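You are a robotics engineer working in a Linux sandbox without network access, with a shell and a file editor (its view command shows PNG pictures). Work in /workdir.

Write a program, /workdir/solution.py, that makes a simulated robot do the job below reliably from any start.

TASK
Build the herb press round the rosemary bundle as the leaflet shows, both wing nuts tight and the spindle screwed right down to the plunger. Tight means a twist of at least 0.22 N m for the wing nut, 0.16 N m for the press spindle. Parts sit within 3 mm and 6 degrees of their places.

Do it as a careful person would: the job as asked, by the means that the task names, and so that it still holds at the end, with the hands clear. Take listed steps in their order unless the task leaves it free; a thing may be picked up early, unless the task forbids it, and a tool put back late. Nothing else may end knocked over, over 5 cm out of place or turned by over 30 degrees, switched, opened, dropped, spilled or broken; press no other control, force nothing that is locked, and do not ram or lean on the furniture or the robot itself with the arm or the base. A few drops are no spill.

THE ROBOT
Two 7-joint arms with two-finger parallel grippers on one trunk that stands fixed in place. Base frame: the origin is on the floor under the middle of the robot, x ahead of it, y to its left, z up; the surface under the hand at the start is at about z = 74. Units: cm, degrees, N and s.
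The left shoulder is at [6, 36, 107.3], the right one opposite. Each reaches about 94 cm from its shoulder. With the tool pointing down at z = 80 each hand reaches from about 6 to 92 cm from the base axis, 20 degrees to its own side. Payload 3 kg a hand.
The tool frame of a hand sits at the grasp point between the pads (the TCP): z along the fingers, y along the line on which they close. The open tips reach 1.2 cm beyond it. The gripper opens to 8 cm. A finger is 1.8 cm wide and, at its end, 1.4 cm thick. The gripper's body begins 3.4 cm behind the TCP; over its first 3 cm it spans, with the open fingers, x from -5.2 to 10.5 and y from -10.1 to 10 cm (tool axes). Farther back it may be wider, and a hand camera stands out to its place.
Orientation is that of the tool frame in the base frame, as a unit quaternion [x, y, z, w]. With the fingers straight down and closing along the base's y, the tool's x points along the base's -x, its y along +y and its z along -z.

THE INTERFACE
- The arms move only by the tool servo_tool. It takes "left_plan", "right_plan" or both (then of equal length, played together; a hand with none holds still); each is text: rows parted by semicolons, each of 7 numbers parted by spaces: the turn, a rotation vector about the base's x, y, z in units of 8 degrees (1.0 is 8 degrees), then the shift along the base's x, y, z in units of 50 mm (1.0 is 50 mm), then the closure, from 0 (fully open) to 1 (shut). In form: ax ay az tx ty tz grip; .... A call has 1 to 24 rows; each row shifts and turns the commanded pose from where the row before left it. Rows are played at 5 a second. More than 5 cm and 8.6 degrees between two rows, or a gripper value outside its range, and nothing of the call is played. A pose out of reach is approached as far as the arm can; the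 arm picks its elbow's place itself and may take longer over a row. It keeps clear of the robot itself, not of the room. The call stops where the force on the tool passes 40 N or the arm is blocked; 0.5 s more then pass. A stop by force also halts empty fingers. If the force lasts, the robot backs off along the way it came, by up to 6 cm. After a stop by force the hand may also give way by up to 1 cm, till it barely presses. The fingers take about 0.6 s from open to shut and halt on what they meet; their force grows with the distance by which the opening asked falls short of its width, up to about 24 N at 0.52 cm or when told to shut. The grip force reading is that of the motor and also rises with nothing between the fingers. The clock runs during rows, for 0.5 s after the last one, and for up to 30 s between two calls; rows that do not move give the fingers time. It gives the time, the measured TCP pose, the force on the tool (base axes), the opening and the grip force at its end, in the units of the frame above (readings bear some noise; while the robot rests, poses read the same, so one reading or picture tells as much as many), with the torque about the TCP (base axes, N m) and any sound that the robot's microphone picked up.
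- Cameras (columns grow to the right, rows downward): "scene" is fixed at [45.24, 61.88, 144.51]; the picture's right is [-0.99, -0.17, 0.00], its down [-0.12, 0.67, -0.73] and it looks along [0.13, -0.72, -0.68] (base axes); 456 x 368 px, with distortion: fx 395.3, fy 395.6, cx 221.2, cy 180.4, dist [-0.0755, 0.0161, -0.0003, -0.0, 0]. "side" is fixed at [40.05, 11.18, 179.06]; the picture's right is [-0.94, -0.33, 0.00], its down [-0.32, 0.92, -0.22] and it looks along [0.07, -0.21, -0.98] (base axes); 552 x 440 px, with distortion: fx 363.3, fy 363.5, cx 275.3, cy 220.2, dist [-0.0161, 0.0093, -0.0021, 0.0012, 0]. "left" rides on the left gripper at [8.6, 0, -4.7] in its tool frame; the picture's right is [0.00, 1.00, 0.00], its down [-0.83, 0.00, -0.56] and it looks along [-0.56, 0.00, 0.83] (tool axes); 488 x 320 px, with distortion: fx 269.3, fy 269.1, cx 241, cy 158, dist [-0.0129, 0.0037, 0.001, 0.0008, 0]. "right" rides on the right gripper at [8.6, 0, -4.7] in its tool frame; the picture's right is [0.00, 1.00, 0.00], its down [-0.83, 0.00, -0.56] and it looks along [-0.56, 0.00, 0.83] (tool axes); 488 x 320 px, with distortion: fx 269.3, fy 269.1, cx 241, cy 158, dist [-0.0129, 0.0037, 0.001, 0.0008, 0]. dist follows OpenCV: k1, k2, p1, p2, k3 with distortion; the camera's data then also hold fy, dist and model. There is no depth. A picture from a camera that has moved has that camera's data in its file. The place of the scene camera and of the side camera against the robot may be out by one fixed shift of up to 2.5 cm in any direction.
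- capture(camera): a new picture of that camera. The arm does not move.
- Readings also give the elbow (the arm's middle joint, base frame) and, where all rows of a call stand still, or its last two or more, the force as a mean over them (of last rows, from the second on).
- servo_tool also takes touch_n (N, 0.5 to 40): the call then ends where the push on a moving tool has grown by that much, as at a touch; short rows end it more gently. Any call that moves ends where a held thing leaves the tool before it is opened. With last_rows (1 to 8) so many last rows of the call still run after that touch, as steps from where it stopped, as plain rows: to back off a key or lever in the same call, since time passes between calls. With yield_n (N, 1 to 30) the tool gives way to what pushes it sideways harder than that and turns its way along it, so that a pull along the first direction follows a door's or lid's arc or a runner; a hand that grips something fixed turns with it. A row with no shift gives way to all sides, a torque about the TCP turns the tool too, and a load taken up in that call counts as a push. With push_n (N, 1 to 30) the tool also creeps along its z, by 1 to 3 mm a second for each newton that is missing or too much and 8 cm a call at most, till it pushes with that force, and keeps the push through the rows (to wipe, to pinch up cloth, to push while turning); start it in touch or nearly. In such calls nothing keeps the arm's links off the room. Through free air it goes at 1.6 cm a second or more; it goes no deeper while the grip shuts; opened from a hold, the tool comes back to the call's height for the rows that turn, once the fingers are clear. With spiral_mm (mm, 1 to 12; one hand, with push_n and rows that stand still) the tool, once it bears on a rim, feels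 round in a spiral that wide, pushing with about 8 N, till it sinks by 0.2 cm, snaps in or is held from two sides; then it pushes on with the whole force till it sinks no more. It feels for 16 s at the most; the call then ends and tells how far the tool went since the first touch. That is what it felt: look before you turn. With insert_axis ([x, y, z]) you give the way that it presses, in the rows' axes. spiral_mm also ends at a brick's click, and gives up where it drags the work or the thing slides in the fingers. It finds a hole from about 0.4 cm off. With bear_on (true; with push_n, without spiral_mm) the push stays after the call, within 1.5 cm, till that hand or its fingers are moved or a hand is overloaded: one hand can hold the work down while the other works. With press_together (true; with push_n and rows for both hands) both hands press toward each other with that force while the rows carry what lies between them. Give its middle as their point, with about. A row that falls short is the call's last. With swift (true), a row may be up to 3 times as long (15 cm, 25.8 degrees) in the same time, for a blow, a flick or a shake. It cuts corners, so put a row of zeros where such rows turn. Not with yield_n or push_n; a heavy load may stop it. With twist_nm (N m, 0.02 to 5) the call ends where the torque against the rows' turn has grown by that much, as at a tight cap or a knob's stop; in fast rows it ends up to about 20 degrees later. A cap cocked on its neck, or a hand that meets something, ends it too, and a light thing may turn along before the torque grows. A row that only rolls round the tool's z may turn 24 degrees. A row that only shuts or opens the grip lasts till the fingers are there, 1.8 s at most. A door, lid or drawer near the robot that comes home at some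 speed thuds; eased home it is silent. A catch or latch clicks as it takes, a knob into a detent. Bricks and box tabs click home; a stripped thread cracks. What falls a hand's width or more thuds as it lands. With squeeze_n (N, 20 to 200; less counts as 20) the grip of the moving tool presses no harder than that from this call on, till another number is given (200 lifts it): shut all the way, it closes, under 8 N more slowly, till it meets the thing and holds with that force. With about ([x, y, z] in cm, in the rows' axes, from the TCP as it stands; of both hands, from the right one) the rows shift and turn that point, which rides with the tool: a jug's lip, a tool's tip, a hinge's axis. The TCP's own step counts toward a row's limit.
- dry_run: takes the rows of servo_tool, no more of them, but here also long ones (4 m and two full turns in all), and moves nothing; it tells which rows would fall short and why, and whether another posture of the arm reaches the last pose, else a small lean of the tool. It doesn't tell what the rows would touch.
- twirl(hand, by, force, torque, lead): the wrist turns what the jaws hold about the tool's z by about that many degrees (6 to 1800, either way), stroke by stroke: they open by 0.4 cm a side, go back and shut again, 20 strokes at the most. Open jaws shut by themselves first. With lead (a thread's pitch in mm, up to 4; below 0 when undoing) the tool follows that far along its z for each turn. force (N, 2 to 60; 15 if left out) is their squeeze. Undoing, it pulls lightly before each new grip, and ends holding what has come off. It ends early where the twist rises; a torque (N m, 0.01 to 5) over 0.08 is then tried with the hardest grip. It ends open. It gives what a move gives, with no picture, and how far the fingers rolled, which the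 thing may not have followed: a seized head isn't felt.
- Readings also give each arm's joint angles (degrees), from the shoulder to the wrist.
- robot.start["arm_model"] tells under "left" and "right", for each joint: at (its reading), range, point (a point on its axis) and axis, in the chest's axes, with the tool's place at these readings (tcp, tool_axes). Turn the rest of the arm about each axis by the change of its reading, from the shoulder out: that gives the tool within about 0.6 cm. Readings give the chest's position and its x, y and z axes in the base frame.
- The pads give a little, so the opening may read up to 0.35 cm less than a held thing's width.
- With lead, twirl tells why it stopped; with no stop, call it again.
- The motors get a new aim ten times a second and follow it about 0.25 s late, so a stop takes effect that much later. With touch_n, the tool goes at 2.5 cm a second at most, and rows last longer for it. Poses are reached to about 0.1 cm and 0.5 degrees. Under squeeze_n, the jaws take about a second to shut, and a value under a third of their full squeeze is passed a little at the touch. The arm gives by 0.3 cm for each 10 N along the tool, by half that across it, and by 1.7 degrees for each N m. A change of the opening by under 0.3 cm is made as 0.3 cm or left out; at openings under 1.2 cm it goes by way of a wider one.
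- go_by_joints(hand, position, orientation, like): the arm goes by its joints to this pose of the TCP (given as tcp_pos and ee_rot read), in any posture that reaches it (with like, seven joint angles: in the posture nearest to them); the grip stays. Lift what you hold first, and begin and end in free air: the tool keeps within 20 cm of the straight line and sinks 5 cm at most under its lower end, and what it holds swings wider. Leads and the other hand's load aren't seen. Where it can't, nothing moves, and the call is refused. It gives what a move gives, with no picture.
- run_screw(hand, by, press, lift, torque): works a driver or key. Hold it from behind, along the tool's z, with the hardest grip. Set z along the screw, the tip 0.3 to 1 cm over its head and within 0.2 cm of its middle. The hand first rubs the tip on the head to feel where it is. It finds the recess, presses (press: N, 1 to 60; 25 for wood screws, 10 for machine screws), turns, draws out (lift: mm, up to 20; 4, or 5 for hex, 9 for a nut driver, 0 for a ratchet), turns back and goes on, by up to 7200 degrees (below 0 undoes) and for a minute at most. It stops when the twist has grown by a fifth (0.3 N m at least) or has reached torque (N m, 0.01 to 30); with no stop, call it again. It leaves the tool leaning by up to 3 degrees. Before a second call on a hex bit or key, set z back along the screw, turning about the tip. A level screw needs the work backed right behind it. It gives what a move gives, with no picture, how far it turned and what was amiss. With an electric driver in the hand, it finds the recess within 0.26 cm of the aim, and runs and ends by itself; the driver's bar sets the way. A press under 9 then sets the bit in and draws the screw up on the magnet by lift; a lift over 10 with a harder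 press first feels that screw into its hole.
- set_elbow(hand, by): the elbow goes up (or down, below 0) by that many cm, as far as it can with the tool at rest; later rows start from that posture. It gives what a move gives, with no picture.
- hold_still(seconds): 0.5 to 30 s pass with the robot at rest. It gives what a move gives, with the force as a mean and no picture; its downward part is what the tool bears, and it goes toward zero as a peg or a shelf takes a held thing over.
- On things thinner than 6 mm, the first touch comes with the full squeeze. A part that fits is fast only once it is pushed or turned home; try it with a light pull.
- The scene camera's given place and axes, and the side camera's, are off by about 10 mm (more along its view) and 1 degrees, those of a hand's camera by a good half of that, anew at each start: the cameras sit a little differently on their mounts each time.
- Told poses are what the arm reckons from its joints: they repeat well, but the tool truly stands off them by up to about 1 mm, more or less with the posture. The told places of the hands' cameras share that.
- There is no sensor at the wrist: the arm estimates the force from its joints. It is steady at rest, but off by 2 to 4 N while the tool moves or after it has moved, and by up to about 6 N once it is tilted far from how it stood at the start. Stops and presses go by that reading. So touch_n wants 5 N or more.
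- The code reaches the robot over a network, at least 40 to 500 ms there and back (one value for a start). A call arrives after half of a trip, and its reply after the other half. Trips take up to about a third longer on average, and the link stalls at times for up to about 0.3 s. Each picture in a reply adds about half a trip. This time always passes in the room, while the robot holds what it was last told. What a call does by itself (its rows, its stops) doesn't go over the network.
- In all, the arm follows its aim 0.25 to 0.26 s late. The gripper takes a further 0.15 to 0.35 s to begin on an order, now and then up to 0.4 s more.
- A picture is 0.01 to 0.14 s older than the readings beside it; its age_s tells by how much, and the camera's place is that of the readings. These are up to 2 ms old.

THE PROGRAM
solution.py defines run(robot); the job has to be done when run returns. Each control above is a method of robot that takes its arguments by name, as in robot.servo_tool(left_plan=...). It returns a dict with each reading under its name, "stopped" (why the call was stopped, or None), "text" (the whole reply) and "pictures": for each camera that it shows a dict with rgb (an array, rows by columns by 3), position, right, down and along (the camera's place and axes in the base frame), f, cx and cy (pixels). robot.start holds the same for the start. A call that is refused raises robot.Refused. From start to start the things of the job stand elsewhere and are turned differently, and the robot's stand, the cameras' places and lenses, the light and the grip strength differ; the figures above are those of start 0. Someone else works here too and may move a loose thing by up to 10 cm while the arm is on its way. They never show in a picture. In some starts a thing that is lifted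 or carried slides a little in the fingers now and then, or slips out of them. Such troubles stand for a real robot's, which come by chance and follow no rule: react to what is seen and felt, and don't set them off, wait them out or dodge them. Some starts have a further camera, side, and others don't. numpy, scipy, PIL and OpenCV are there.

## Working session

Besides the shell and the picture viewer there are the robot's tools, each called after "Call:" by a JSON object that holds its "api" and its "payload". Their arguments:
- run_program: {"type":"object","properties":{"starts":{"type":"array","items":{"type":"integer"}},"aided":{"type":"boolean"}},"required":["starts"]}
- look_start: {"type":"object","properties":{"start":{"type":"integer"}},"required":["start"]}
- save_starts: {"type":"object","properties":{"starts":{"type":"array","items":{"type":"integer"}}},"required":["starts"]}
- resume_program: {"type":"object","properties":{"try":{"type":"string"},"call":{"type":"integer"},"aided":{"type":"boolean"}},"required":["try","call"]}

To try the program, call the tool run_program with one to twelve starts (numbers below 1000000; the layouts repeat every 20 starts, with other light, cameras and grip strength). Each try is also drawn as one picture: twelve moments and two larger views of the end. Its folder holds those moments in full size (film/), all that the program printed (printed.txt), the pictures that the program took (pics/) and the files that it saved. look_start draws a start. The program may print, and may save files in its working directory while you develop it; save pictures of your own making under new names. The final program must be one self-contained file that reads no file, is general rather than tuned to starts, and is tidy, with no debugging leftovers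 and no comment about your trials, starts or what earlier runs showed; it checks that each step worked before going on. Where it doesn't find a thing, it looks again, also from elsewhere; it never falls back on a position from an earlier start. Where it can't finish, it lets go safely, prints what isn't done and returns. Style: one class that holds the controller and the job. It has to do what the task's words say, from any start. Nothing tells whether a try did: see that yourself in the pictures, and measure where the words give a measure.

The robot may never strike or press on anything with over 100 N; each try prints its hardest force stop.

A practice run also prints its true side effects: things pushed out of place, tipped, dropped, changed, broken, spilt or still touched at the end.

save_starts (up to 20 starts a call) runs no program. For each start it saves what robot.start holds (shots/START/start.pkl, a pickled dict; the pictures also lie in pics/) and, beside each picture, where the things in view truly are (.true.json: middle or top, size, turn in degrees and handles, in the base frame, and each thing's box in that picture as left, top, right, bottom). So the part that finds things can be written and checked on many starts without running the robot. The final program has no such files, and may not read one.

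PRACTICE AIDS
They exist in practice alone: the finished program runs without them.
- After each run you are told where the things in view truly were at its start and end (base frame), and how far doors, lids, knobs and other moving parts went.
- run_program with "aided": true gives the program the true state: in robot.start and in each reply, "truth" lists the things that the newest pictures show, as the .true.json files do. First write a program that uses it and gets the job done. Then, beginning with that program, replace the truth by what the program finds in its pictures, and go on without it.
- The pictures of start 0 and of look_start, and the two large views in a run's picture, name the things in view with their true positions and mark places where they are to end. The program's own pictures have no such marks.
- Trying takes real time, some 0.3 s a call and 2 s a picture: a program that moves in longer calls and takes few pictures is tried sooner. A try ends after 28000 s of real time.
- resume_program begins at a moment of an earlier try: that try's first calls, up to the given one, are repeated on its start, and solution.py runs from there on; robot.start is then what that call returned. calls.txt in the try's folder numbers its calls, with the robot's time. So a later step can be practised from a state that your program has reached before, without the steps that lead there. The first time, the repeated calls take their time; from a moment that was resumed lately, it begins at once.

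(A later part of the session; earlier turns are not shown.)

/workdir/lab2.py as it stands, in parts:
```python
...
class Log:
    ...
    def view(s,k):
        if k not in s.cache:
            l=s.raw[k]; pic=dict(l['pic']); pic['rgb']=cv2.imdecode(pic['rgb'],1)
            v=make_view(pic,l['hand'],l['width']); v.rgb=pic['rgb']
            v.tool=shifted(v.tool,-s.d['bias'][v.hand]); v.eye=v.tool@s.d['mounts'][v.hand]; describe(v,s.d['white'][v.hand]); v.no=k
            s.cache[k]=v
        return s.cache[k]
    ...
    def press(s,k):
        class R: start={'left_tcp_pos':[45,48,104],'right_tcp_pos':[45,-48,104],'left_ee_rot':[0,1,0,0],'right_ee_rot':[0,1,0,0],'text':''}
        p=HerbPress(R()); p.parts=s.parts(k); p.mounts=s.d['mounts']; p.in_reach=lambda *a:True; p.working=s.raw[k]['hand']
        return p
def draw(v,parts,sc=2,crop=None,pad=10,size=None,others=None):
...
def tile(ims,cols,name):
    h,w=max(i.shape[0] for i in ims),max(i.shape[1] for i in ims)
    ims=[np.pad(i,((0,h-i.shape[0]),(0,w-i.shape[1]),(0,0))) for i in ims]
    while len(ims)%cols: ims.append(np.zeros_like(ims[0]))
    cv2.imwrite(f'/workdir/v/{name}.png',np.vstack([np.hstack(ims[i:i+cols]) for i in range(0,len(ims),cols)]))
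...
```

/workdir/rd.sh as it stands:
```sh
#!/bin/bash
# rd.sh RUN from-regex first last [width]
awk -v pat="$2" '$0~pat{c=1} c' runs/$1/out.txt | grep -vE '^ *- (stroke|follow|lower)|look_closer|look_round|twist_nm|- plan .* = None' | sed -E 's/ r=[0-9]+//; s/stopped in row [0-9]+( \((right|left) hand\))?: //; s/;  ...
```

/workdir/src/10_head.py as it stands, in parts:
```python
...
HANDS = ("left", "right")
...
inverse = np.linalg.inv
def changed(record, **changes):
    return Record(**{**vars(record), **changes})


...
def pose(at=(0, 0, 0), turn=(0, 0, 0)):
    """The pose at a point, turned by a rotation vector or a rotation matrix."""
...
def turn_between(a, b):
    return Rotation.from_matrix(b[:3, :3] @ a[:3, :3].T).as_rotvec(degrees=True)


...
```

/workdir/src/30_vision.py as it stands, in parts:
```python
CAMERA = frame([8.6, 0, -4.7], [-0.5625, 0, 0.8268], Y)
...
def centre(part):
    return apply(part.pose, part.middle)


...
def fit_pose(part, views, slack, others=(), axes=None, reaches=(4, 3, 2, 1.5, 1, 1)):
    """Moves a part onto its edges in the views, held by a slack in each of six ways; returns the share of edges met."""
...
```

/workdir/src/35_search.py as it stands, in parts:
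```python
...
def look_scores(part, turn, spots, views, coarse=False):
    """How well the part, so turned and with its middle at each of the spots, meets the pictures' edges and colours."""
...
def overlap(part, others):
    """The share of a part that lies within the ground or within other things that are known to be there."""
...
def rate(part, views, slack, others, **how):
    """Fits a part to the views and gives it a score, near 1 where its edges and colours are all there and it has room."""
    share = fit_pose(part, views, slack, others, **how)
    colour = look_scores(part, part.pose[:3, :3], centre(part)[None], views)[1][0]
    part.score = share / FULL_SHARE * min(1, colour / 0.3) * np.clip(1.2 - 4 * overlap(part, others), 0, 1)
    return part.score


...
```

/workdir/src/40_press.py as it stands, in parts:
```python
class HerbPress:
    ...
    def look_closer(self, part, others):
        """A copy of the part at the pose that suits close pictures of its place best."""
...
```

```bash
cd /workdir && sed -n 60,80p lab2.py; cat > t75.py <<'EOF'
from lab2 import *
L=Log('036_start391')
ks=[k for k,l in enumerate(L.raw) if 386<l['n']<=392]; print(ks)
p=L.press(ks[0]); nut=min([q for q in p.parts if q.kind=='nut'],key=lambda q:np.linalg.norm(centre(q)-[64,-5,89]))
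views=[L.view(k) for k in ks]
p.look_round=lambda *a:views
b=p.look_closer(nut,p.others(nut)); print(centre(b),b.score)
others=p.others(nut)
for v in views:
    t=changed(b); print(v.no,rate(t,[v],(1,1,.4,10,10,10),others), centre(t), look_scores(t,t.pose[:3,:3],centre(t)[None],[v]))
print(fit_pose(changed(b),views,(1,1,.4,10,10,10),others),look_scores(b,b.pose[:3,:3],centre(b)[None],views),overlap(b,others))
print([(q.kind,centre(q)) for q in p.parts])
tile([draw(v,[b],4,crop=b,pad=25,size=400,others=others) for v in views],3,'a')
for h in HANDS: m=inverse(CAMERA)@L.d['mounts'][h]; print(h,m[:3,3],turn_between(np.eye(4),m))
EOF
python t75.py; sed -n 1,30p runs/036_start391/out.txt | grep ERR | cut -c1-120
```

```text
        m=re.search(r'> look_closer '+kind+r' \[(\S+) (\S+) (\S+)\].* n=(\d+)',l)
        if not m: continue
        res=next((x for x in lines[i:] if '< look_closer' in x),'')
        cnt=next((int(re.search(r'list(\d+)',x).group(1)) for x in lines[i:] if '< look_round' in x),0)
        n=int(m.group(4)); ks=[k for k,r in enumerate(L.raw) if r['n']>n][:cnt]
        if ks: out.append((n,np.array([float(m.group(j)) for j in (1,2,3)]),ks,res.strip()))
    return out
[88, 89, 90]
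[64.   -4.96 88.86] 0.6031224738015057
88 1.0615303136420648 [63.84 -4.87 89.07] (array([0.24]), array([0.65]))
89 1.0148258681947846 [63.83 -5.07 89.18] (array([0.25]), array([0.66]))
90 1.1255957109402381 [64.02 -5.13 89.13] (array([0.21]), array([0.76]))
0.7208029363042086 (array([0.24]), array([0.7])) 0.15333333333333332
[('base', array([63.81,  2.79, 81.45])), ('left board', array([57.77, 32.81, 74.4 ])), ('right board', array([ 59.86, -30.03,  76.15])), ('leaflet', array([90.86, -8.01, 87.04])), ('pan', array([63.8 ,  2.81, 77.2 ])), ('disc', array([63.85,  2.83, 77.05])), ('bundle', array([63.83,  2.87, 79.7 ])), ('plunger', array([63.89,  2.92, 83.9 ])), ('tube', array([63.89,  2.92, 80.2 ])), ('sleeve', array([63.68, 10.59, 81.1 ])), ('sleeve', array([63.92, -5.01, 81.1 ])), ('crossbar', array([63.8 ,  2.75, 87.5 ])), ('spindle', array([ 69.78, -35.14,  76.34])), ('nut', array([64.11, -5.08, 89.06])), ('nut', array([ 54.21, -23.62,  75.43]))]
left [-0.61  0.07 -0.21] [ 0.25  0.34 -0.52]
right [-0.28  0.67  0.62] [-0.85  0.09  0.09]
    base [63.88 2.84 81.45] tilt 0.0 sc 1.02 ERR [0.08 0.04 -0.05] ttilt 0 yaw 91/-89
    pan [45.09 26.74 76.37] tilt 0.0 sc 1.02 ERR [0.09 0.04 -0.03] ttilt 0 yaw 10/-115
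    disc [60.10 26.62 75.80] tilt 0.0 sc 1.18 ERR [0.10 0.02 0.00] ttilt 0 yaw 17/-75
    bundle [69.17 28.76 77.28] tilt 0.0 sc 0.84 ERR [0.07 0.06 -0.02] ttilt 0 yaw 16/-15
    plunger [72.63 17.82 76.29] tilt 18.2 sc 1.10 ERR [0.03 0.02 0.09] ttilt 19 yaw 25/137
    tube [66.22 45.37 77.79] tilt 0.0 sc 0.93 ERR [0.02 0.07 -0.01] ttilt 0 yaw 24/89
    sleeve [66.26 -27.58 80.23] tilt 0.0 sc 1.24 ERR [0.06 0.02 -0.07] ttilt 0 yaw -13/-87
    sleeve [65.81 -20.60 80.26] tilt 0.0 sc 1.26 ERR [0.01 0.00 -0.04] ttilt 0 yaw 11/-87
    crossbar [46.89 -36.96 75.68] tilt 0.0 sc 1.15 ERR [-0.01 0.04 -0.02] ttilt 0 yaw 130/130
    spindle [69.78 -35.14 76.34] tilt 74.4 sc 0.83 ERR [0.08 0.16 -0.06] ttilt 75 yaw 96/118
    nut [59.45 -30.65 75.61] tilt 89.0 sc 0.79 ERR [0.05 0.05 0.01] ttilt 90 yaw 147/148
    nut [53.59 -23.46 75.62] tilt 89.6 sc 0.79 ERR [-0.01 0.04 0.02] ttilt 90 yaw 167/167
> install pan [45.09 26.74 76.37] tilt 0.0 sc 1.02 ERR [0.09 0.04 -0.03] ttilt 0 yaw 10/-115 on base [0.0 0.0 1.6] t=42.
  - plan pan [45.09 26.74 76.37] tilt 0.0 sc 1.02 ERR [0.09 0.04 -0.03] ttilt 0 yaw 10/-115 list333 = way(l [40.6 24.6 7
  > grasp pan [45.09 26.74 76.37] tilt 0.0 sc 1.02 ERR [0.09 0.04 -0.03] ttilt 0 yaw 10/-115 way(l [40.6 24.6 77.0] lean
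    - confirm pan [45.10 26.74 76.43] tilt 0.0 sc 1.02 ERR [0.10 0.04 0.03] ttilt 0 yaw 12/-115 view16 = True pan [45.10
```

View /workdir/v/a.png

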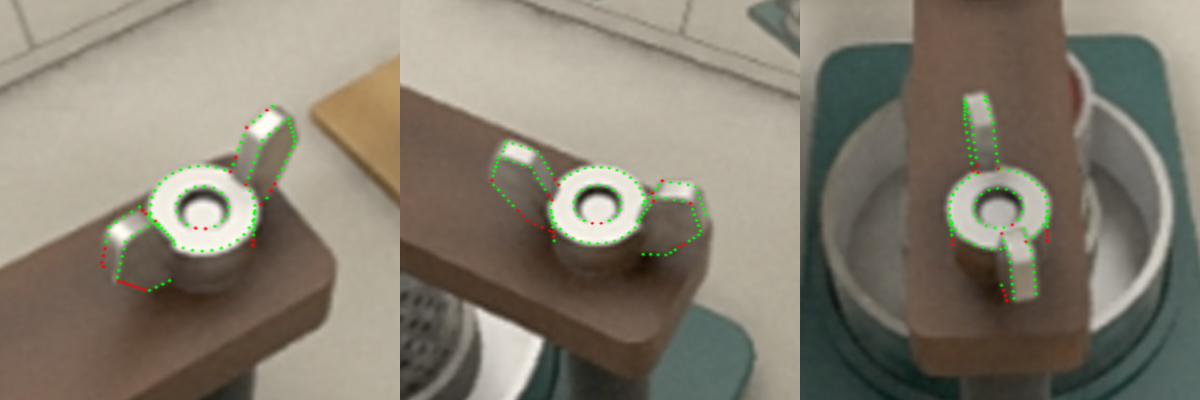

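```bash
cd /workdir && ./rd.sh 036_start395 '> install bundle' 1 75 200; grep -B6 -A2 -E '^ *\. 343 ' runs/036_start387/out.txt | cut -c1-240;  grep -B8 -A2 -E '^ *\. 357 ' runs/036_start396/out.txt | cut -c1-240
```

```text
> install bundle [86.19 35.95 77.24] tilt 0.0 sc 0.83 ERR [-0.01 -0.05 -0.06] ttilt 0 on tube [0.0 0.0 0.0] t=200.9 n=104
  - plan bundle list97 = way(l [86.2 36.0 78.6] lean 12 roll 46 str 68 glean -12 at [0.0 0.0 3.9] cost 0.5) 
  > grasp bundle way(l [86.2 36.0 78.6] lean 12 roll 46 str 68 glean -12 at [0.0 0.0 3.9] cost 0.5) t=200.9 n=106
    - confirm bundle view32 = True bundle [86.19 35.97 77.29] tilt 0.0 sc 0.83 ERR [-0.01 -0.03 -0.01] ttilt 0 rate 0.91
    . 109 l1  p=[86.18, 36.04, 83.16] F=[-0.4, 0.7, 0.6] M=0.1 w=6.78 g=0.1  
    . 110 l10 {'touch_n': 9} p=[86.14, 35.99, 78.66] F=[-2.6, -0.3, 2.0] M=0.05 w=6.78 g=0.0  
    . 111 l1 {'squeeze_n': 20} p=[86.13, 36.0, 78.66] F=[-2.9, -0.2, 2.0] M=0.02 w=4.1 g=19.0  
  < grasp = True 
  . 112 l6 {'touch_n': 15} p=[86.17, 35.98, 84.65] F=[-0.7, 1.0, 1.5] M=-0.06 w=4.1 g=18.9  
  - measure_load view33 = True bundle [86.20 35.97 83.25] tilt 0.3 sc 0.83 ERR [-0.10 -0.03 -0.05] ttilt 0 held [0.81 0.00 3.81] ax [-0.21 0.00 -0.98] 1.11 [1.22]
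  > put on tube [0.0 0.0 0.0] t=215.6 n=113
    - measure_load view34 = True bundle [63.37 8.12 88.25] tilt 0.5 sc 0.83 ERR [-0.13 0.02 -0.05] ttilt 1 held [0.81 0.00 3.81] ax [-0.21 0.00 -0.98] 1.12 []
    . 117 l1  p=[63.37, 8.15, 89.61] F=[-2.6, 1.3, 0.3] M=0.01 w=4.1 g=19.2  
    > insert left [63.41 8.17 84.80] on tube [0.0 0.0 0.0] [0.00 0.00 0.00] t=221.1 n=117
      . 118 l5 {'touch_n': 8} p=[63.35, 8.17, 87.68] F=[-2.4, 0.6, 0.8] M=0.07 w=4.1 g=19.4  
        . 119 l17 {'touch_n': 6} p=[63.38, 8.21, 84.62] F=[-2.3, -0.3, 0.1] M=0.05 w=4.1 g=19.0  
    < insert = True 
  < put = True 
  > let_go on tube [0.0 0.0 0.0] t=226.8 n=119
    . 120 l1  p=[63.39, 8.23, 84.64] F=[-3.3, -0.5, 1.3] M=0.03 w=6.8 g=0.1  
    . 122 l1  p=[63.37, 8.21, 91.68] F=[-1.0, 0.0, -0.1] M=-0.07 w=7.99 g=0.0  
    - confirm bundle view35 = True bundle [63.71 8.32 79.70] tilt 0.0 sc 0.83 ERR [0.01 -0.08 -0.00] ttilt 0 rate 1.27
  < let_go = None 
  > centre_bundle bundle [63.71 8.32 79.70] tilt 0.0 ERR [0.01 -0.08 -0.00] ttilt 0 t=230.9 n=123
    - plan tube list80 = way(l [63.5 8.3 81.8] lean 0 roll -10 str 55 glean 0 at [0.0 0.0 4.6] cost 0.2) 
    > grasp tube way(l [63.5 8.3 81.8] lean 0 roll -10 str 55 glean 0 at [0.0 0.0 4.6] cost 0.2) t=241.7 n=130
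      - confirm tube view39 = True tube [63.56 8.26 80.20] tilt 0.0 ERR [-0.04 -0.04 -0.00] ttilt 0 rate 1.12
      . 133 l1  p=[63.53, 8.28, 86.25] F=[-3.3, 0.6, 0.4] M=0.18 w=7.59 g=0.1  
      . 134 l10 {'touch_n': 9} p=[63.54, 8.29, 81.79] F=[-1.1, -0.9, 1.7] M=0.15 w=7.59 g=0.1  
      . 135 l1 {'squeeze_n': 200} p=[63.54, 8.29, 81.8] F=[-0.4, -0.8, 1.8] M=0.13 w=5.0 g=31.7  
    < grasp = True 
    . 136 l4 {'touch_n': 8} p=[63.21, 8.06, 81.8] F=[0.8, -2.0, 0.8] M=0.06 w=5.0 g=31.9  
    . 137 l1  p=[63.21, 8.06, 81.8] F=[0.1, -2.3, 0.9] M=0.06 w=7.59 g=0.2  
  < centre_bundle = True 
  - plan bundle list56 = way(l [63.6 8.2 81.1] lean 0 roll 80 str 55 glean 0 at [0.0 0.0 3.9] cost 0.8) 
  > grasp bundle way(l [63.6 8.2 81.1] lean 0 roll 80 str 55 glean 0 at [0.0 0.0 3.9] cost 0.8) t=258.9 n=140
    - confirm bundle view40 = True bundle [63.34 8.11 79.70] tilt 0.0 ERR [-0.06 -0.09 -0.00] ttilt 0 rate 1.28
    . 143 l1  p=[63.31, 8.16, 85.55] F=[-2.1, -1.2, 2.1] M=0.06 w=6.8 g=0.0  
    . 144 l10 {'touch_n': 9} p=[63.31, 8.13, 81.08] F=[-1.2, -0.8, 2.8] M=0.0 w=6.8 g=0.1  
    . 145 l1 {'squeeze_n': 20} p=[63.31, 8.13, 81.1] F=[-2.0, -0.8, 2.4] M=0.05 w=5.0 g=19.2  
    . 146 l1  p=[63.31, 8.13, 81.1] F=[-1.9, -0.8, 2.4] M=0.05 w=6.8 g=0.0  
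  < grasp = False 
  > find bundle [63.34 8.11 79.70] tilt 0.0 sc 0.00 ERR [-0.06 -0.09 -0.00] ttilt 0 t=273.6 n=147
  < find = True bundle [63.45 8.51 79.98] tilt 14.7 ERR [0.05 0.31 0.28] ttilt 0
  - plan bundle list62 = way(l [63.1 8.4 81.3] lean 3 roll 91 str 54 glean 12 at [0.0 0.0 3.9] cost 1.0) 
  > grasp bundle way(l [63.1 8.4 81.3] lean 3 roll 91 str 54 glean 12 at [0.0 0.0 3.9] cost 1.0) t=283.9 n=155
    - confirm bundle view44 = True bundle [63.49 8.36 79.81] tilt 14.6 ERR [0.09 0.16 0.11] ttilt 0 rate 0.64
    . 158 l1  p=[63.18, 8.24, 85.69] F=[0.7, 0.4, 2.1] M=0.16 w=6.8 g=0.1  
    . 159 l10 {'touch_n': 9} p=[63.2, 8.24, 81.15] F=[-2.2, 0.2, 0.2] M=0.17 w=6.8 g=0.1  
    . 160 l1 {'squeeze_n': 20} p=[63.22, 8.22, 81.13] F=[-1.0, 0.5, -0.2] M=0.15 w=4.91 g=18.8  
    . 161 l1  p=[63.21, 8.21, 81.12] F=[-1.5, 0.1, -0.1] M=0.11 w=6.8 g=0.1  
  < grasp = False 
  > find bundle [63.49 8.36 79.81] tilt 14.6 sc 0.00 ERR [0.09 0.16 0.11] ttilt 0 t=298.7 n=162
  < find = True bundle [63.46 8.63 79.98] tilt 11.2 ERR [0.06 0.43 0.28] ttilt 0
  - plan bundle list62 = way(l [63.3 8.5 81.4] lean 8 roll -29 str 52 glean -12 at [0.0 0.0 3.9] cost 1.2) 
  > grasp bundle way(l [63.3 8.5 81.4] lean 8 roll -29 str 52 glean -12 at [0.0 0.0 3.9] cost 1.2) t=309.2 n=170
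    - confirm bundle view48 = True bundle [63.54 8.48 79.78] tilt 8.2 ERR [0.14 0.28 0.08] ttilt 0 rate 0.97
    . 173 l1  p=[63.08, 8.41, 85.7] F=[-2.1, 0.4, 1.6] M=0.09 w=6.8 g=0.1  
    . 174 l10 {'touch_n': 9} p=[63.37, 8.41, 81.12] F=[-1.6, -0.1, 1.9] M=0.09 w=6.8 g=0.0  
    . 175 l1 {'squeeze_n': 20} p=[63.41, 8.44, 81.13] F=[-2.1, -0.1, 1.4] M=0.11 w=4.89 g=19.0  
    . 176 l1  p=[63.41, 8.44, 81.13] F=[-1.2, 0.1, 1.3] M=0.12 w=6.8 g=0.1  
  < grasp = False 
  > find bundle [63.54 8.48 79.78] tilt 8.2 sc 0.00 ERR [0.04 0.38 0.08] ttilt 0 t=327.0 n=177
  < find = True bundle [63.70 8.43 79.70] tilt 8.6 ERR [0.20 0.33 -0.00] ttilt 0
  - plan bundle list56 = way(l [63.6 8.2 81.1] lean 8 roll -87 str 58 glean -12 at [0.0 0.0 3.9] cost 2.5) 
  > grasp bundle way(l [63.6 8.2 81.1] lean 8 roll -87 str 58 glean -12 at [0.0 0.0 3.9] cost 2.5) t=335.1 n=185
    - confirm bundle view52 = True bundle [63.71 8.43 79.72] tilt 9.1 ERR [0.21 0.33 0.02] ttilt 0 rate 0.63
    . 189 l1  p=[63.74, 7.9, 85.53] F=[-1.6, -0.5, 1.2] M=0.08 w=6.8 g=0.2  
    . 190 l10 {'touch_n': 9} p=[63.56, 8.3, 81.02] F=[-2.2, -1.2, 0.7] M=0.08 w=6.8 g=0.1  
    . 191 l1 {'squeeze_n': 20} p=[63.56, 8.22, 81.17] F=[-2.1, -1.8, 3.7] M=0.02 w=5.02 g=17.6  
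    . 192 l1  p=[63.56, 8.28, 81.02] F=[-1.3, 0.1, 0.1] M=0.09 w=6.83 g=0.1  
  < grasp = False 
  > find bundle [63.71 8.43 79.72] tilt 9.1 sc 0.00 ERR [0.21 0.13 0.02] ttilt 0 t=355.2 n=193
  < find = True bundle [63.71 8.47 79.64] tilt 8.4 ERR [0.21 0.17 -0.06] ttilt 0
  - plan bundle list63 = way(l [63.6 8.3 81.0] lean 5 roll 91 str 57 glean 12 at [0.0 0.0 3.9] cost 2.5) 
  - plan nut [68.57 -18.93 75.59] tilt 89.3 sc 1.00 ERR [-0.03 -0.03 -0.01] ttilt 90 yaw 124/124 list47 = None 
  - plan nut [68.57 -18.93 75.59] tilt 89.3 sc 1.00 ERR [-0.03 -0.03 -0.01] ttilt 90 yaw 124/124 list47 = way(r [68.8 -18.8 76.0] lean 1 roll -26 str 57 glean -90 at [0.0 0.0 1.4] cost 1.8) 
  > grasp nut [68.57 -18.93 75.59] tilt 89.3 sc 1.00 ERR [-0.03 -0.03 -0.01] ttilt 90 yaw 124/124 way(r [68.8 -18.8 76.0] lean 1 roll -26 str 57 glean -90 at [0.0 0.0 1.4] cost 1.8) t=598.7 n=337 r=1998
    - confirm nut [68.57 -18.93 75.60] tilt 89.6 sc 1.00 ERR [-0.03 -0.03 -0.00] ttilt 90 yaw 124/124 view75 = True nut [68.57 -18.93 75.60] tilt 89.6 sc 1.00 ERR [-0.03 -0.03 -0.00] ttilt 90 yaw 124/124 rate 1.09
    . 340 r1  p=[68.78, -18.71, 80.51] F=[-0.9, -1.1, -1.4] M=0.22 w=5.6 g=0.1 q=[16 103 -17 38 -8]  
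    . 341 r11 {'touch_n': 9} p=[68.83, -18.73, 76.08] F=[0.0, 0.5, -2.5] M=0.25 w=5.6 g=0.0 q=[14 101 -18 34 -8]  
    . 343 r1 {'squeeze_n': 200} p=[68.79, -18.72, 76.03] F=[-2.8, -1.1, 2.9] M=0.23 w=3.76 g=19.9 q=[14 102 -18 34 -8] STOP stops so far: 1, the hardest at 40 N | stopped in row 1 (right hand): the force on the tool passed its limit at 40 N
  < grasp = True 
  . 344 r5 {'touch_n': 15} p=[68.8, -18.72, 82.05] F=[0.9, -1.5, -4.4] M=0.12 w=3.76 g=19.7 q=[16 104 -16 39 -9]  stops so far: 1, the hardest at 40 N
    - follow_press list1 = None base [68.79 1.91 81.45] tilt 0.0 sc 0.97 ERR [-0.01 0.01 -0.05] ttilt 0 yaw 153/-27 fit 0.58 basescore 0.97
    - confirm nut [59.40 -30.29 75.64] tilt 90.0 sc 1.00 ERR [0.00 -0.09 0.04] ttilt 90 yaw -120/-122 view77 = True nut [59.40 -30.29 75.64] tilt 90.0 sc 1.00 ERR [0.00 -0.09 0.04] ttilt 90 yaw -120/-122 rate 0.82
  < let_go = None 
  - plan nut [59.40 -30.29 75.64] tilt 90.0 sc 1.00 ERR [0.00 -0.09 0.04] ttilt 90 yaw -120/-122 list43 = None 
  - plan nut [59.40 -30.29 75.64] tilt 90.0 sc 1.00 ERR [0.00 -0.09 0.04] ttilt 90 yaw -120/-122 list43 = way(r [59.3 -30.2 76.3] lean 20 roll -90 str 42 glean 70 at [0.0 0.0 1.2] cost 2.5) 
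  > grasp nut [59.40 -30.29 75.64] tilt 90.0 sc 1.00 ERR [0.00 -0.09 0.04] ttilt 90 yaw -120/-122 way(r [59.3 -30.2 76.3] lean 20 roll -90 str 42 glean 70 at [0.0 0.0 1.2] cost 2.5) t=693.0 n=352 r=2250
    - confirm nut [59.44 -30.26 75.64] tilt 90.0 sc 1.00 ERR [0.04 -0.06 0.04] ttilt 90 yaw -123/-122 view78 = True nut [59.44 -30.26 75.64] tilt 90.0 sc 1.00 ERR [0.04 -0.06 0.04] ttilt 90 yaw -123/-122 rate 0.87
    . 356 r1  p=[59.26, -30.17, 80.64] F=[-0.6, 0.1, -0.7] M=0.08 w=5.6 g=0.0 q=[-34 138 15 3 37]  
    . 357 r11 {'touch_n': 9} p=[59.32, -30.14, 76.28] F=[0.3, -0.8, 1.9] M=0.05 w=5.6 g=0.0 q=[-26 135 16 -2 37] STOP stops so far: 1, the hardest at 40 N | stopped in row 11 (right hand): the force on the tool passed its limit at 40 N (the
    . 359 r1 {'squeeze_n': 200} p=[59.33, -30.14, 76.28] F=[0.3, -0.9, 1.4] M=0.03 w=3.74 g=33.0 q=[-26 135 16 -2 37]  stops so far: 1, the hardest at 40 N
  < grasp = True 
```

```bash
cd /workdir && wc -l src/*.py && cat src/35_search.py
```

```text
   99 src/10_head.py
  107 src/20_shapes.py
   48 src/25_parts.py
  255 src/30_vision.py
  231 src/35_search.py
  208 src/38_plan.py
  835 src/40_press.py
 1783 total


def describe(view, white):
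    """Adds to a view its maps: of what the fingers leave free, of the edges' directions and of the likeness to each colour."""
    height, width = view.image.shape[:2]
    pixels = np.mgrid[:width:4, :height:4].T
    ways = apply(CAMERA, 30 * rays(view, pixels.reshape(-1, 2)))
    free = ~hidden(view.fingers, ways, CAMERA[:3, 3], grow=0.3).reshape(pixels.shape[:2])
    view.free = np.pad(np.kron(free, np.ones((4, 4)))[2:height - 2, 2:width - 2], 2).astype(np.float32)
    dx, dy = (cv2.Sobel(view.image, -1, *order, scale=0.125) / (view.image + 25) for order in ((1, 0), (0, 1)))
    xx, yy, xy = (dx * dx).sum(axis=2), (dy * dy).sum(axis=2), (dx * dy).sum(axis=2)
    field = np.dstack([xx - yy, 2 * xy, xx + yy]) * (view.free / (xx + yy + 0.04 ** 2))[..., None]
    view.fields = [cv2.GaussianBlur(field[..., :2], (0, 0), blur)[::2, ::2].copy() for blur in (2.5, 7)]
    shades, wide = tints(view.image, white), cv2.GaussianBlur(field, (0, 0), 4)
    likeness = {name: np.exp(-0.5 * (((shades - np.float32(mean)) / np.float32(spread)) ** 2).sum(axis=2))
                for name, (mean, spread) in COLOURS.items()}
    busy = np.clip((wide[..., 2] - np.hypot(wide[..., 0], wide[..., 1])) / 0.15, 0, 1)
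    background = tints(cv2.resize(cv2.medianBlur(np.uint8(view.image[::2, ::2]), 21), (width, height)), white)
    distinct = np.clip(np.linalg.norm((shades - background) / (0.09, 0.14, 0.22), axis=2) - 0.25, 0, 1)
    likeness["glinting"] = np.sqrt(busy * distinct) * (0.3 + 0.7 * likeness["steel"])
    likeness["mirroring"] = np.maximum(likeness["steel"], 0.25 + 0.35 * busy)
    view.likeness = {name: np.uint8(255 * like + 0.5) for name, like in likeness.items()}


def without(view, parts):
    """A copy of a view in whose maps the known parts are blanked out, but for the flat ones that others may lie on."""
    free = np.ones(view.image.shape[:2], np.float32)
    for part in parts:
        for s in part.solids[2 if part.kind == "base" else 1 if part.kind in FLOORS else 0:]:
            pixels, depth = project(view, apply(part.pose, s.points))
            if depth.min() > 3:
                cv2.fillConvexPoly(free, cv2.convexHull(pixels.round().astype(np.int32)), 0)
    return changed(view, free=view.free * cv2.erode(free, np.ones((5, 5))))


def thinned(count, most):
    return np.unique((np.arange(most) * 0.618034 % 1 * count).astype(int))[:count]


def look_scores(part, turn, spots, views, coarse=False):
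    """How well the part, so turned and with its middle at each of the spots, meets the pictures' edges and colours."""
    edges, colours = np.zeros((2, len(spots), 2))
    skins = [(s.colour, s.skin[thinned(len(s.skin), 1 + 30 // len(part.solids))]) for s in part.solids]
    tiles = np.unique(np.floor((spots[:, :2] - spots[:, :2].min(axis=0)) / 14) @ [100, 1], return_inverse=True)[1]
    for tile in range(tiles.max() + 1):
        chosen = np.nonzero(tiles == tile)[0]
        middle = spots[chosen].mean(axis=0)
        at, shifts = pose(middle - turn @ part.middle, turn), (spots[chosen] - middle)[:, None]
        for view in views:
            pixel, depth = project(view, middle)
            margin = view.focal[0] * (part.radius + np.abs(shifts).max()) / max(depth, 1)
            if not 3 < depth < 62 or (np.abs(pixel - view.centre) > view.centre + margin).any():
                continue
            points, tangents = contour(part.solids, apply(inverse(at), view.eye[:3, 3]))
            if not len(points):
                continue
            some = thinned(len(points), 64)
            world = apply(at, points[some])
            du, dv = unit(project(view, world + 0.02 * tangents[some] @ turn.T)[0] - project(view, world)[0]).T
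            pixels = project(view, world + shifts)[0]
            field, free = sample(view.fields[1 if coarse or depth < 14 else 0], pixels / 2), sample(view.free, pixels)
            met = field[..., 0] * (dv * dv - du * du) - field[..., 1] * 2 * du * dv
            edges[chosen] += np.mean([free * met, free], axis=2).T
            for colour, skin in skins:
                pixels = project(view, apply(at, skin) + shifts)[0]
                free = sample(view.free, pixels)
                colours[chosen] += np.mean([free * sample(view.likeness[colour], pixels) / 255, free], axis=2).T / len(skins)
    least = min(0.6 * len(views), 1.2 + 0.25 * len(views)) or 1
    return edges[:, 0] / np.maximum(edges[:, 1], least), colours[:, 0] / np.maximum(colours[:, 1], least)


def ground(places, floors):
    """The height of the table, or of a flat thing on it, at each place."""
    height = np.full(places.shape[:-1], TABLE)
    for floor in floors:
        plate, local = floor.solids[0], (places[..., :2] - floor.pose[:2, 3]) @ floor.pose[:2, :2]
        height[(np.abs(local) < plate.outline.max(axis=0)).all(axis=-1)] = TABLE + plate.z1
    return height


def resting(part, turn, places, floors):
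    """Where the middle of a part, so turned, comes to rest at each place."""
    points = (part.cloud - part.middle) @ turn.T
    points = points[points[:, 2] < points[:, 2].min() + 1.7]
    points = np.vstack([points[thinned(len(points), 80)], points[points[:, 2].argmin()]])
    return np.column_stack([places, (ground(places[:, None] + points[:, :2], floors) - points[:, 2]).max(axis=1)])


def grid(low, high, step):
    """Points that fill a box of any dimension."""
    return np.mgrid[tuple(slice(a, b + 1e-6, step) for a, b in zip(low, high))].reshape(len(low), -1).T


def overlap(part, others):
    """The share of a part that lies within the ground or within other things that are known to be there."""
    points = apply(part.pose, part.cloud[thinned(len(part.cloud), 150)])
    near = [other for other in others
            if other.score > LIKELY and np.linalg.norm(centre(other) - centre(part)) < other.radius + part.radius]
    inside = points[:, 2] < ground(points, [other for other in near if other.kind in FLOORS]) - 0.4
    for other in near:
        own = apply(inverse(other.pose), points)
        inside |= hidden(other.solids[other.kind in FLOORS:], own, own + 0.01 * Z, grow=-0.2)
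    return inside.mean()


def rate(part, views, slack, others, **how):
    """Fits a part to the views and gives it a score, near 1 where its edges and colours are all there and it has room."""
    share = fit_pose(part, views, slack, others, **how)
    colour = look_scores(part, part.pose[:3, :3], centre(part)[None], views)[1][0]
    part.score = share / FULL_SHARE * min(1, colour / 0.3) * np.clip(1.2 - 4 * overlap(part, others), 0, 1)
    return part.score


def best_fit(part, choices, views, others, slack=(1, 1, 0.4, 10, 10, 10), count=4, **how):
    """A copy of the part at the best of many poses, given as pairs of an orientation and spots for its middle."""
    options = []
    for turn, spots in choices:
        edges, colours = look_scores(part, turn, spots, views)
        merit = edges * (colours + 0.2)
        options.append((merit.max(), pose(spots[merit.argmax()] - turn @ part.middle, turn)))
    trials = [changed(part, pose=at) for _, at in sorted(options, key=lambda option: -option[0])[:count]]
    for keep in (1 + count // 5, 1):
        trials = sorted(trials, key=lambda trial: -rate(trial, views, slack, others, **how))[:keep]
    return trials[0]


def search(kind, views, area, others, tries=8):
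    """The likeliest poses of a kind of part that rests within an area, as parts with a score, the best first."""
    part, stances, found = make_part(kind, np.eye(4)), STANCES[kind], []
    floors = [other for other in others if other.kind in FLOORS and kind not in FLOORS]
    blanked = [without(view, others) for view in views]
    large = part.radius > 8
    places = grid(*area, 1.5 if large else 0.8)
    rough = np.zeros(len(places))
    for turn in stances.rough:
        edges, colours = look_scores(part, turn, resting(part, turn, places, floors), blanked, large)
        rough = np.maximum(rough, (np.maximum(edges, 0) + stances.lenience) * colours)
    while not found or (len(found) < tries and rough.max() > 0 and found[-1].score <= SURE):
        place = places[rough.argmax()]
        rough[np.linalg.norm(places - place, axis=1) < 2.5] = 0
        near = grid(place - 2.4, place + 2.4, 0.6) if part.radius > 4 else grid(place - 1.2, place + 1.2, 0.4)
        nearest = np.argsort([np.linalg.norm(view.eye[:3, 3] - [*place, TABLE]) for view in views])
        seeing = [k for k in nearest if in_sight(views[k], np.array([[*place, TABLE + 2]]))[0]][:6]
        choices = [(turn, resting(part, turn, near, floors)) for turn in stances.all]
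        found.append(best_fit(part, choices, [blanked[k] for k in seeing], others))
        found[-1].views = [views[k] for k in seeing]
    return sorted(found, key=lambda trial: -trial.score)


def right_way_round(board, views):
    """The pose of a board, turned by half a turn if its stand is seen better that way."""
    poses = [board.pose @ pose(turn=Z * flip) for flip in (0, 180)]
    return max(poses, key=lambda at: fit_pose(make_part("stand", at, board.solids[1:2]), views, (0.2, 0.2, 0.1, 1, 1, 2)))


def slid(part, view, slides):
    """A copy of a held part, moved down the pads by the one of the slides that the picture shows best."""
    down, trials = -unit(Z - view.tool[:3, 1] * view.tool[2, 1]), []
    for by in slides:
        trial = changed(part, pose=shifted(part.pose, down * by))
        trial.score = fit_pose(trial, [view], (0.05, 0.05, 0.12, 0.2, 0.3, 1.5), (), view.tool, (2, 1.5, 1)) / FULL_SHARE
        points, tangents = visible_edges(view, trial, ())
        if len(points):
            match = match_edges(view, trial.pose, points, tangents, 1)
            across = np.abs(unit(match.pull) @ down)
            trials.append((trial, (match.met - 0.3) @ across, across.sum(), 0.04 * by if by > 0 else -0.15 * by))
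    most = max([5] + [count for _, _, count, _ in trials])
    return max(trials, key=lambda t: 0.5 * t[0].score + t[1] / most - t[3], default=[changed(part, score=0)])[0]


def swung(part, view, anyhow):
    """A copy of a held part at the best of the poses to which it may have swung, or tumbled anyhow, between the pads."""
    tool, held = view.tool, inverse(view.tool) @ part.pose
    swings = [pose(turn=[0, y, z]) for y in range(-48, 49, 8) for z in ((0, -20, 20, -40, 40) if anyhow else (0,))]
    rolls = [pose(turn=Z * roll) for roll in (range(0, 180, 20) if anyhow else (0,))]
    slides = grid((-1.5, 0, -0.9), (1.5, 0, 1.5), 0.3) @ tool[:3, :3].T
    poses = [tool @ swing @ held @ roll for swing in swings for roll in rolls]
    choices = [(at[:3, :3], apply(at, part.middle) + slides) for at in poses]
    return best_fit(part, choices, [view], (), LOOSE[anyhow], 6, axes=tool)


def find_leaflet(cloud, behind):
    """The leaflet, a card that stands like a tent behind some x, from the points seen in space."""
    cloud = cloud[(cloud[:, 2] > TABLE + 2) & (cloud[:, 0] > behind)]
    cloud = cloud[thinned(len(cloud), 600)]
    votes = [(0, 0.0, behind + 8, [-60, 60])]
    for yaw in range(-30, 31):
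        depth = cloud @ heading(yaw) - (cloud[:, 2] - TABLE) * LEAFLET.slope
        close = np.abs(depth - depth[:, None]) < 0.5
        if len(cloud) and close.sum(axis=1).max() > 8:
            k = close.sum(axis=1).argmax()
            low, high = np.percentile(cloud[close[k]] @ heading(yaw + 90), [4, 96])
            votes.append((close[k].sum(), yaw, depth[k], [min(low, high - LEAFLET.width), max(high, low + LEAFLET.width)]))
    _, yaw, depth, (low, high) = max(votes)
    section = LEAFLET.height * np.array([(0, 0), (2 * LEAFLET.slope, 0), (LEAFLET.slope, 1)])
    card = solid("white", section, -high, -low, place=pose(turn=X * 90), gap=1.0)
    return changed(make_part("leaflet", pose(TABLE * Z + (depth - 0.7) * heading(yaw), Z * yaw), [card]), score=1.0)


def spun(step, span=360, tilts=(0,), rolls=(0,)):
    """Orientations: rolled about the part's own axis, tilted about its x axis and then turned about the upright."""
    return [(pose(turn=Z * yaw) @ pose(turn=X * tilt) @ pose(turn=Z * roll))[:3, :3]
            for yaw in np.arange(0, span, step) for tilt in tilts for roll in rolls]


def round_stances(*fallen, span=360):
    upright = [np.eye(3)]
    return Record(rough=upright + spun(span / 6, span, fallen), lenience=0.05,
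                  all=upright + spun(45, tilts=[14]) + spun(12, span, fallen))


FULL_SHARE = 0.7
SURE, FAIR, LIKELY, MISSING = 0.8, 0.66, 0.45, 0.33
LOOSE = {False: (0.25, 0.05, 0.25, 1.5, 6, 1.5), True: (0.3, 0.15, 0.3, 10, 10, 10)}
FLOORS = ("left board", "right board", "base")
LEAFLET = Record(width=42, height=26.5, slope=0.364)
STANCES = {
    "left board": Record(rough=spun(8, 180), all=spun(3, 180), lenience=0.02),
    "right board": Record(rough=spun(8, 180), all=spun(3, 360), lenience=0.02),
    "base": Record(rough=spun(20, 180), all=spun(6, 180), lenience=0.1),
    "pan": round_stances(),
    "disc": round_stances(),
    "tube": round_stances(90, span=180),
    "bundle": round_stances(90, span=180),
    "plunger": round_stances(116),
    "sleeve": round_stances(90, span=180),
    "crossbar": Record(rough=spun(15, 180), all=spun(6, 180, tilts=[-90, -20, 0, 20, 90]), lenience=0.1),
    "nut": Record(rough=spun(90, tilts=[90]), lenience=0.3,
                  all=spun(20, 180) + spun(20, tilts=[90], rolls=[-54, -18, 0, 18, 54]) + spun(20, tilts=[123])),
    "spindle": Record(rough=spun(30, tilts=[75]), all=spun(15, 60) + spun(12, tilts=[70, 79], rolls=[-20, 0, 20]), lenience=0.1),
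}
```

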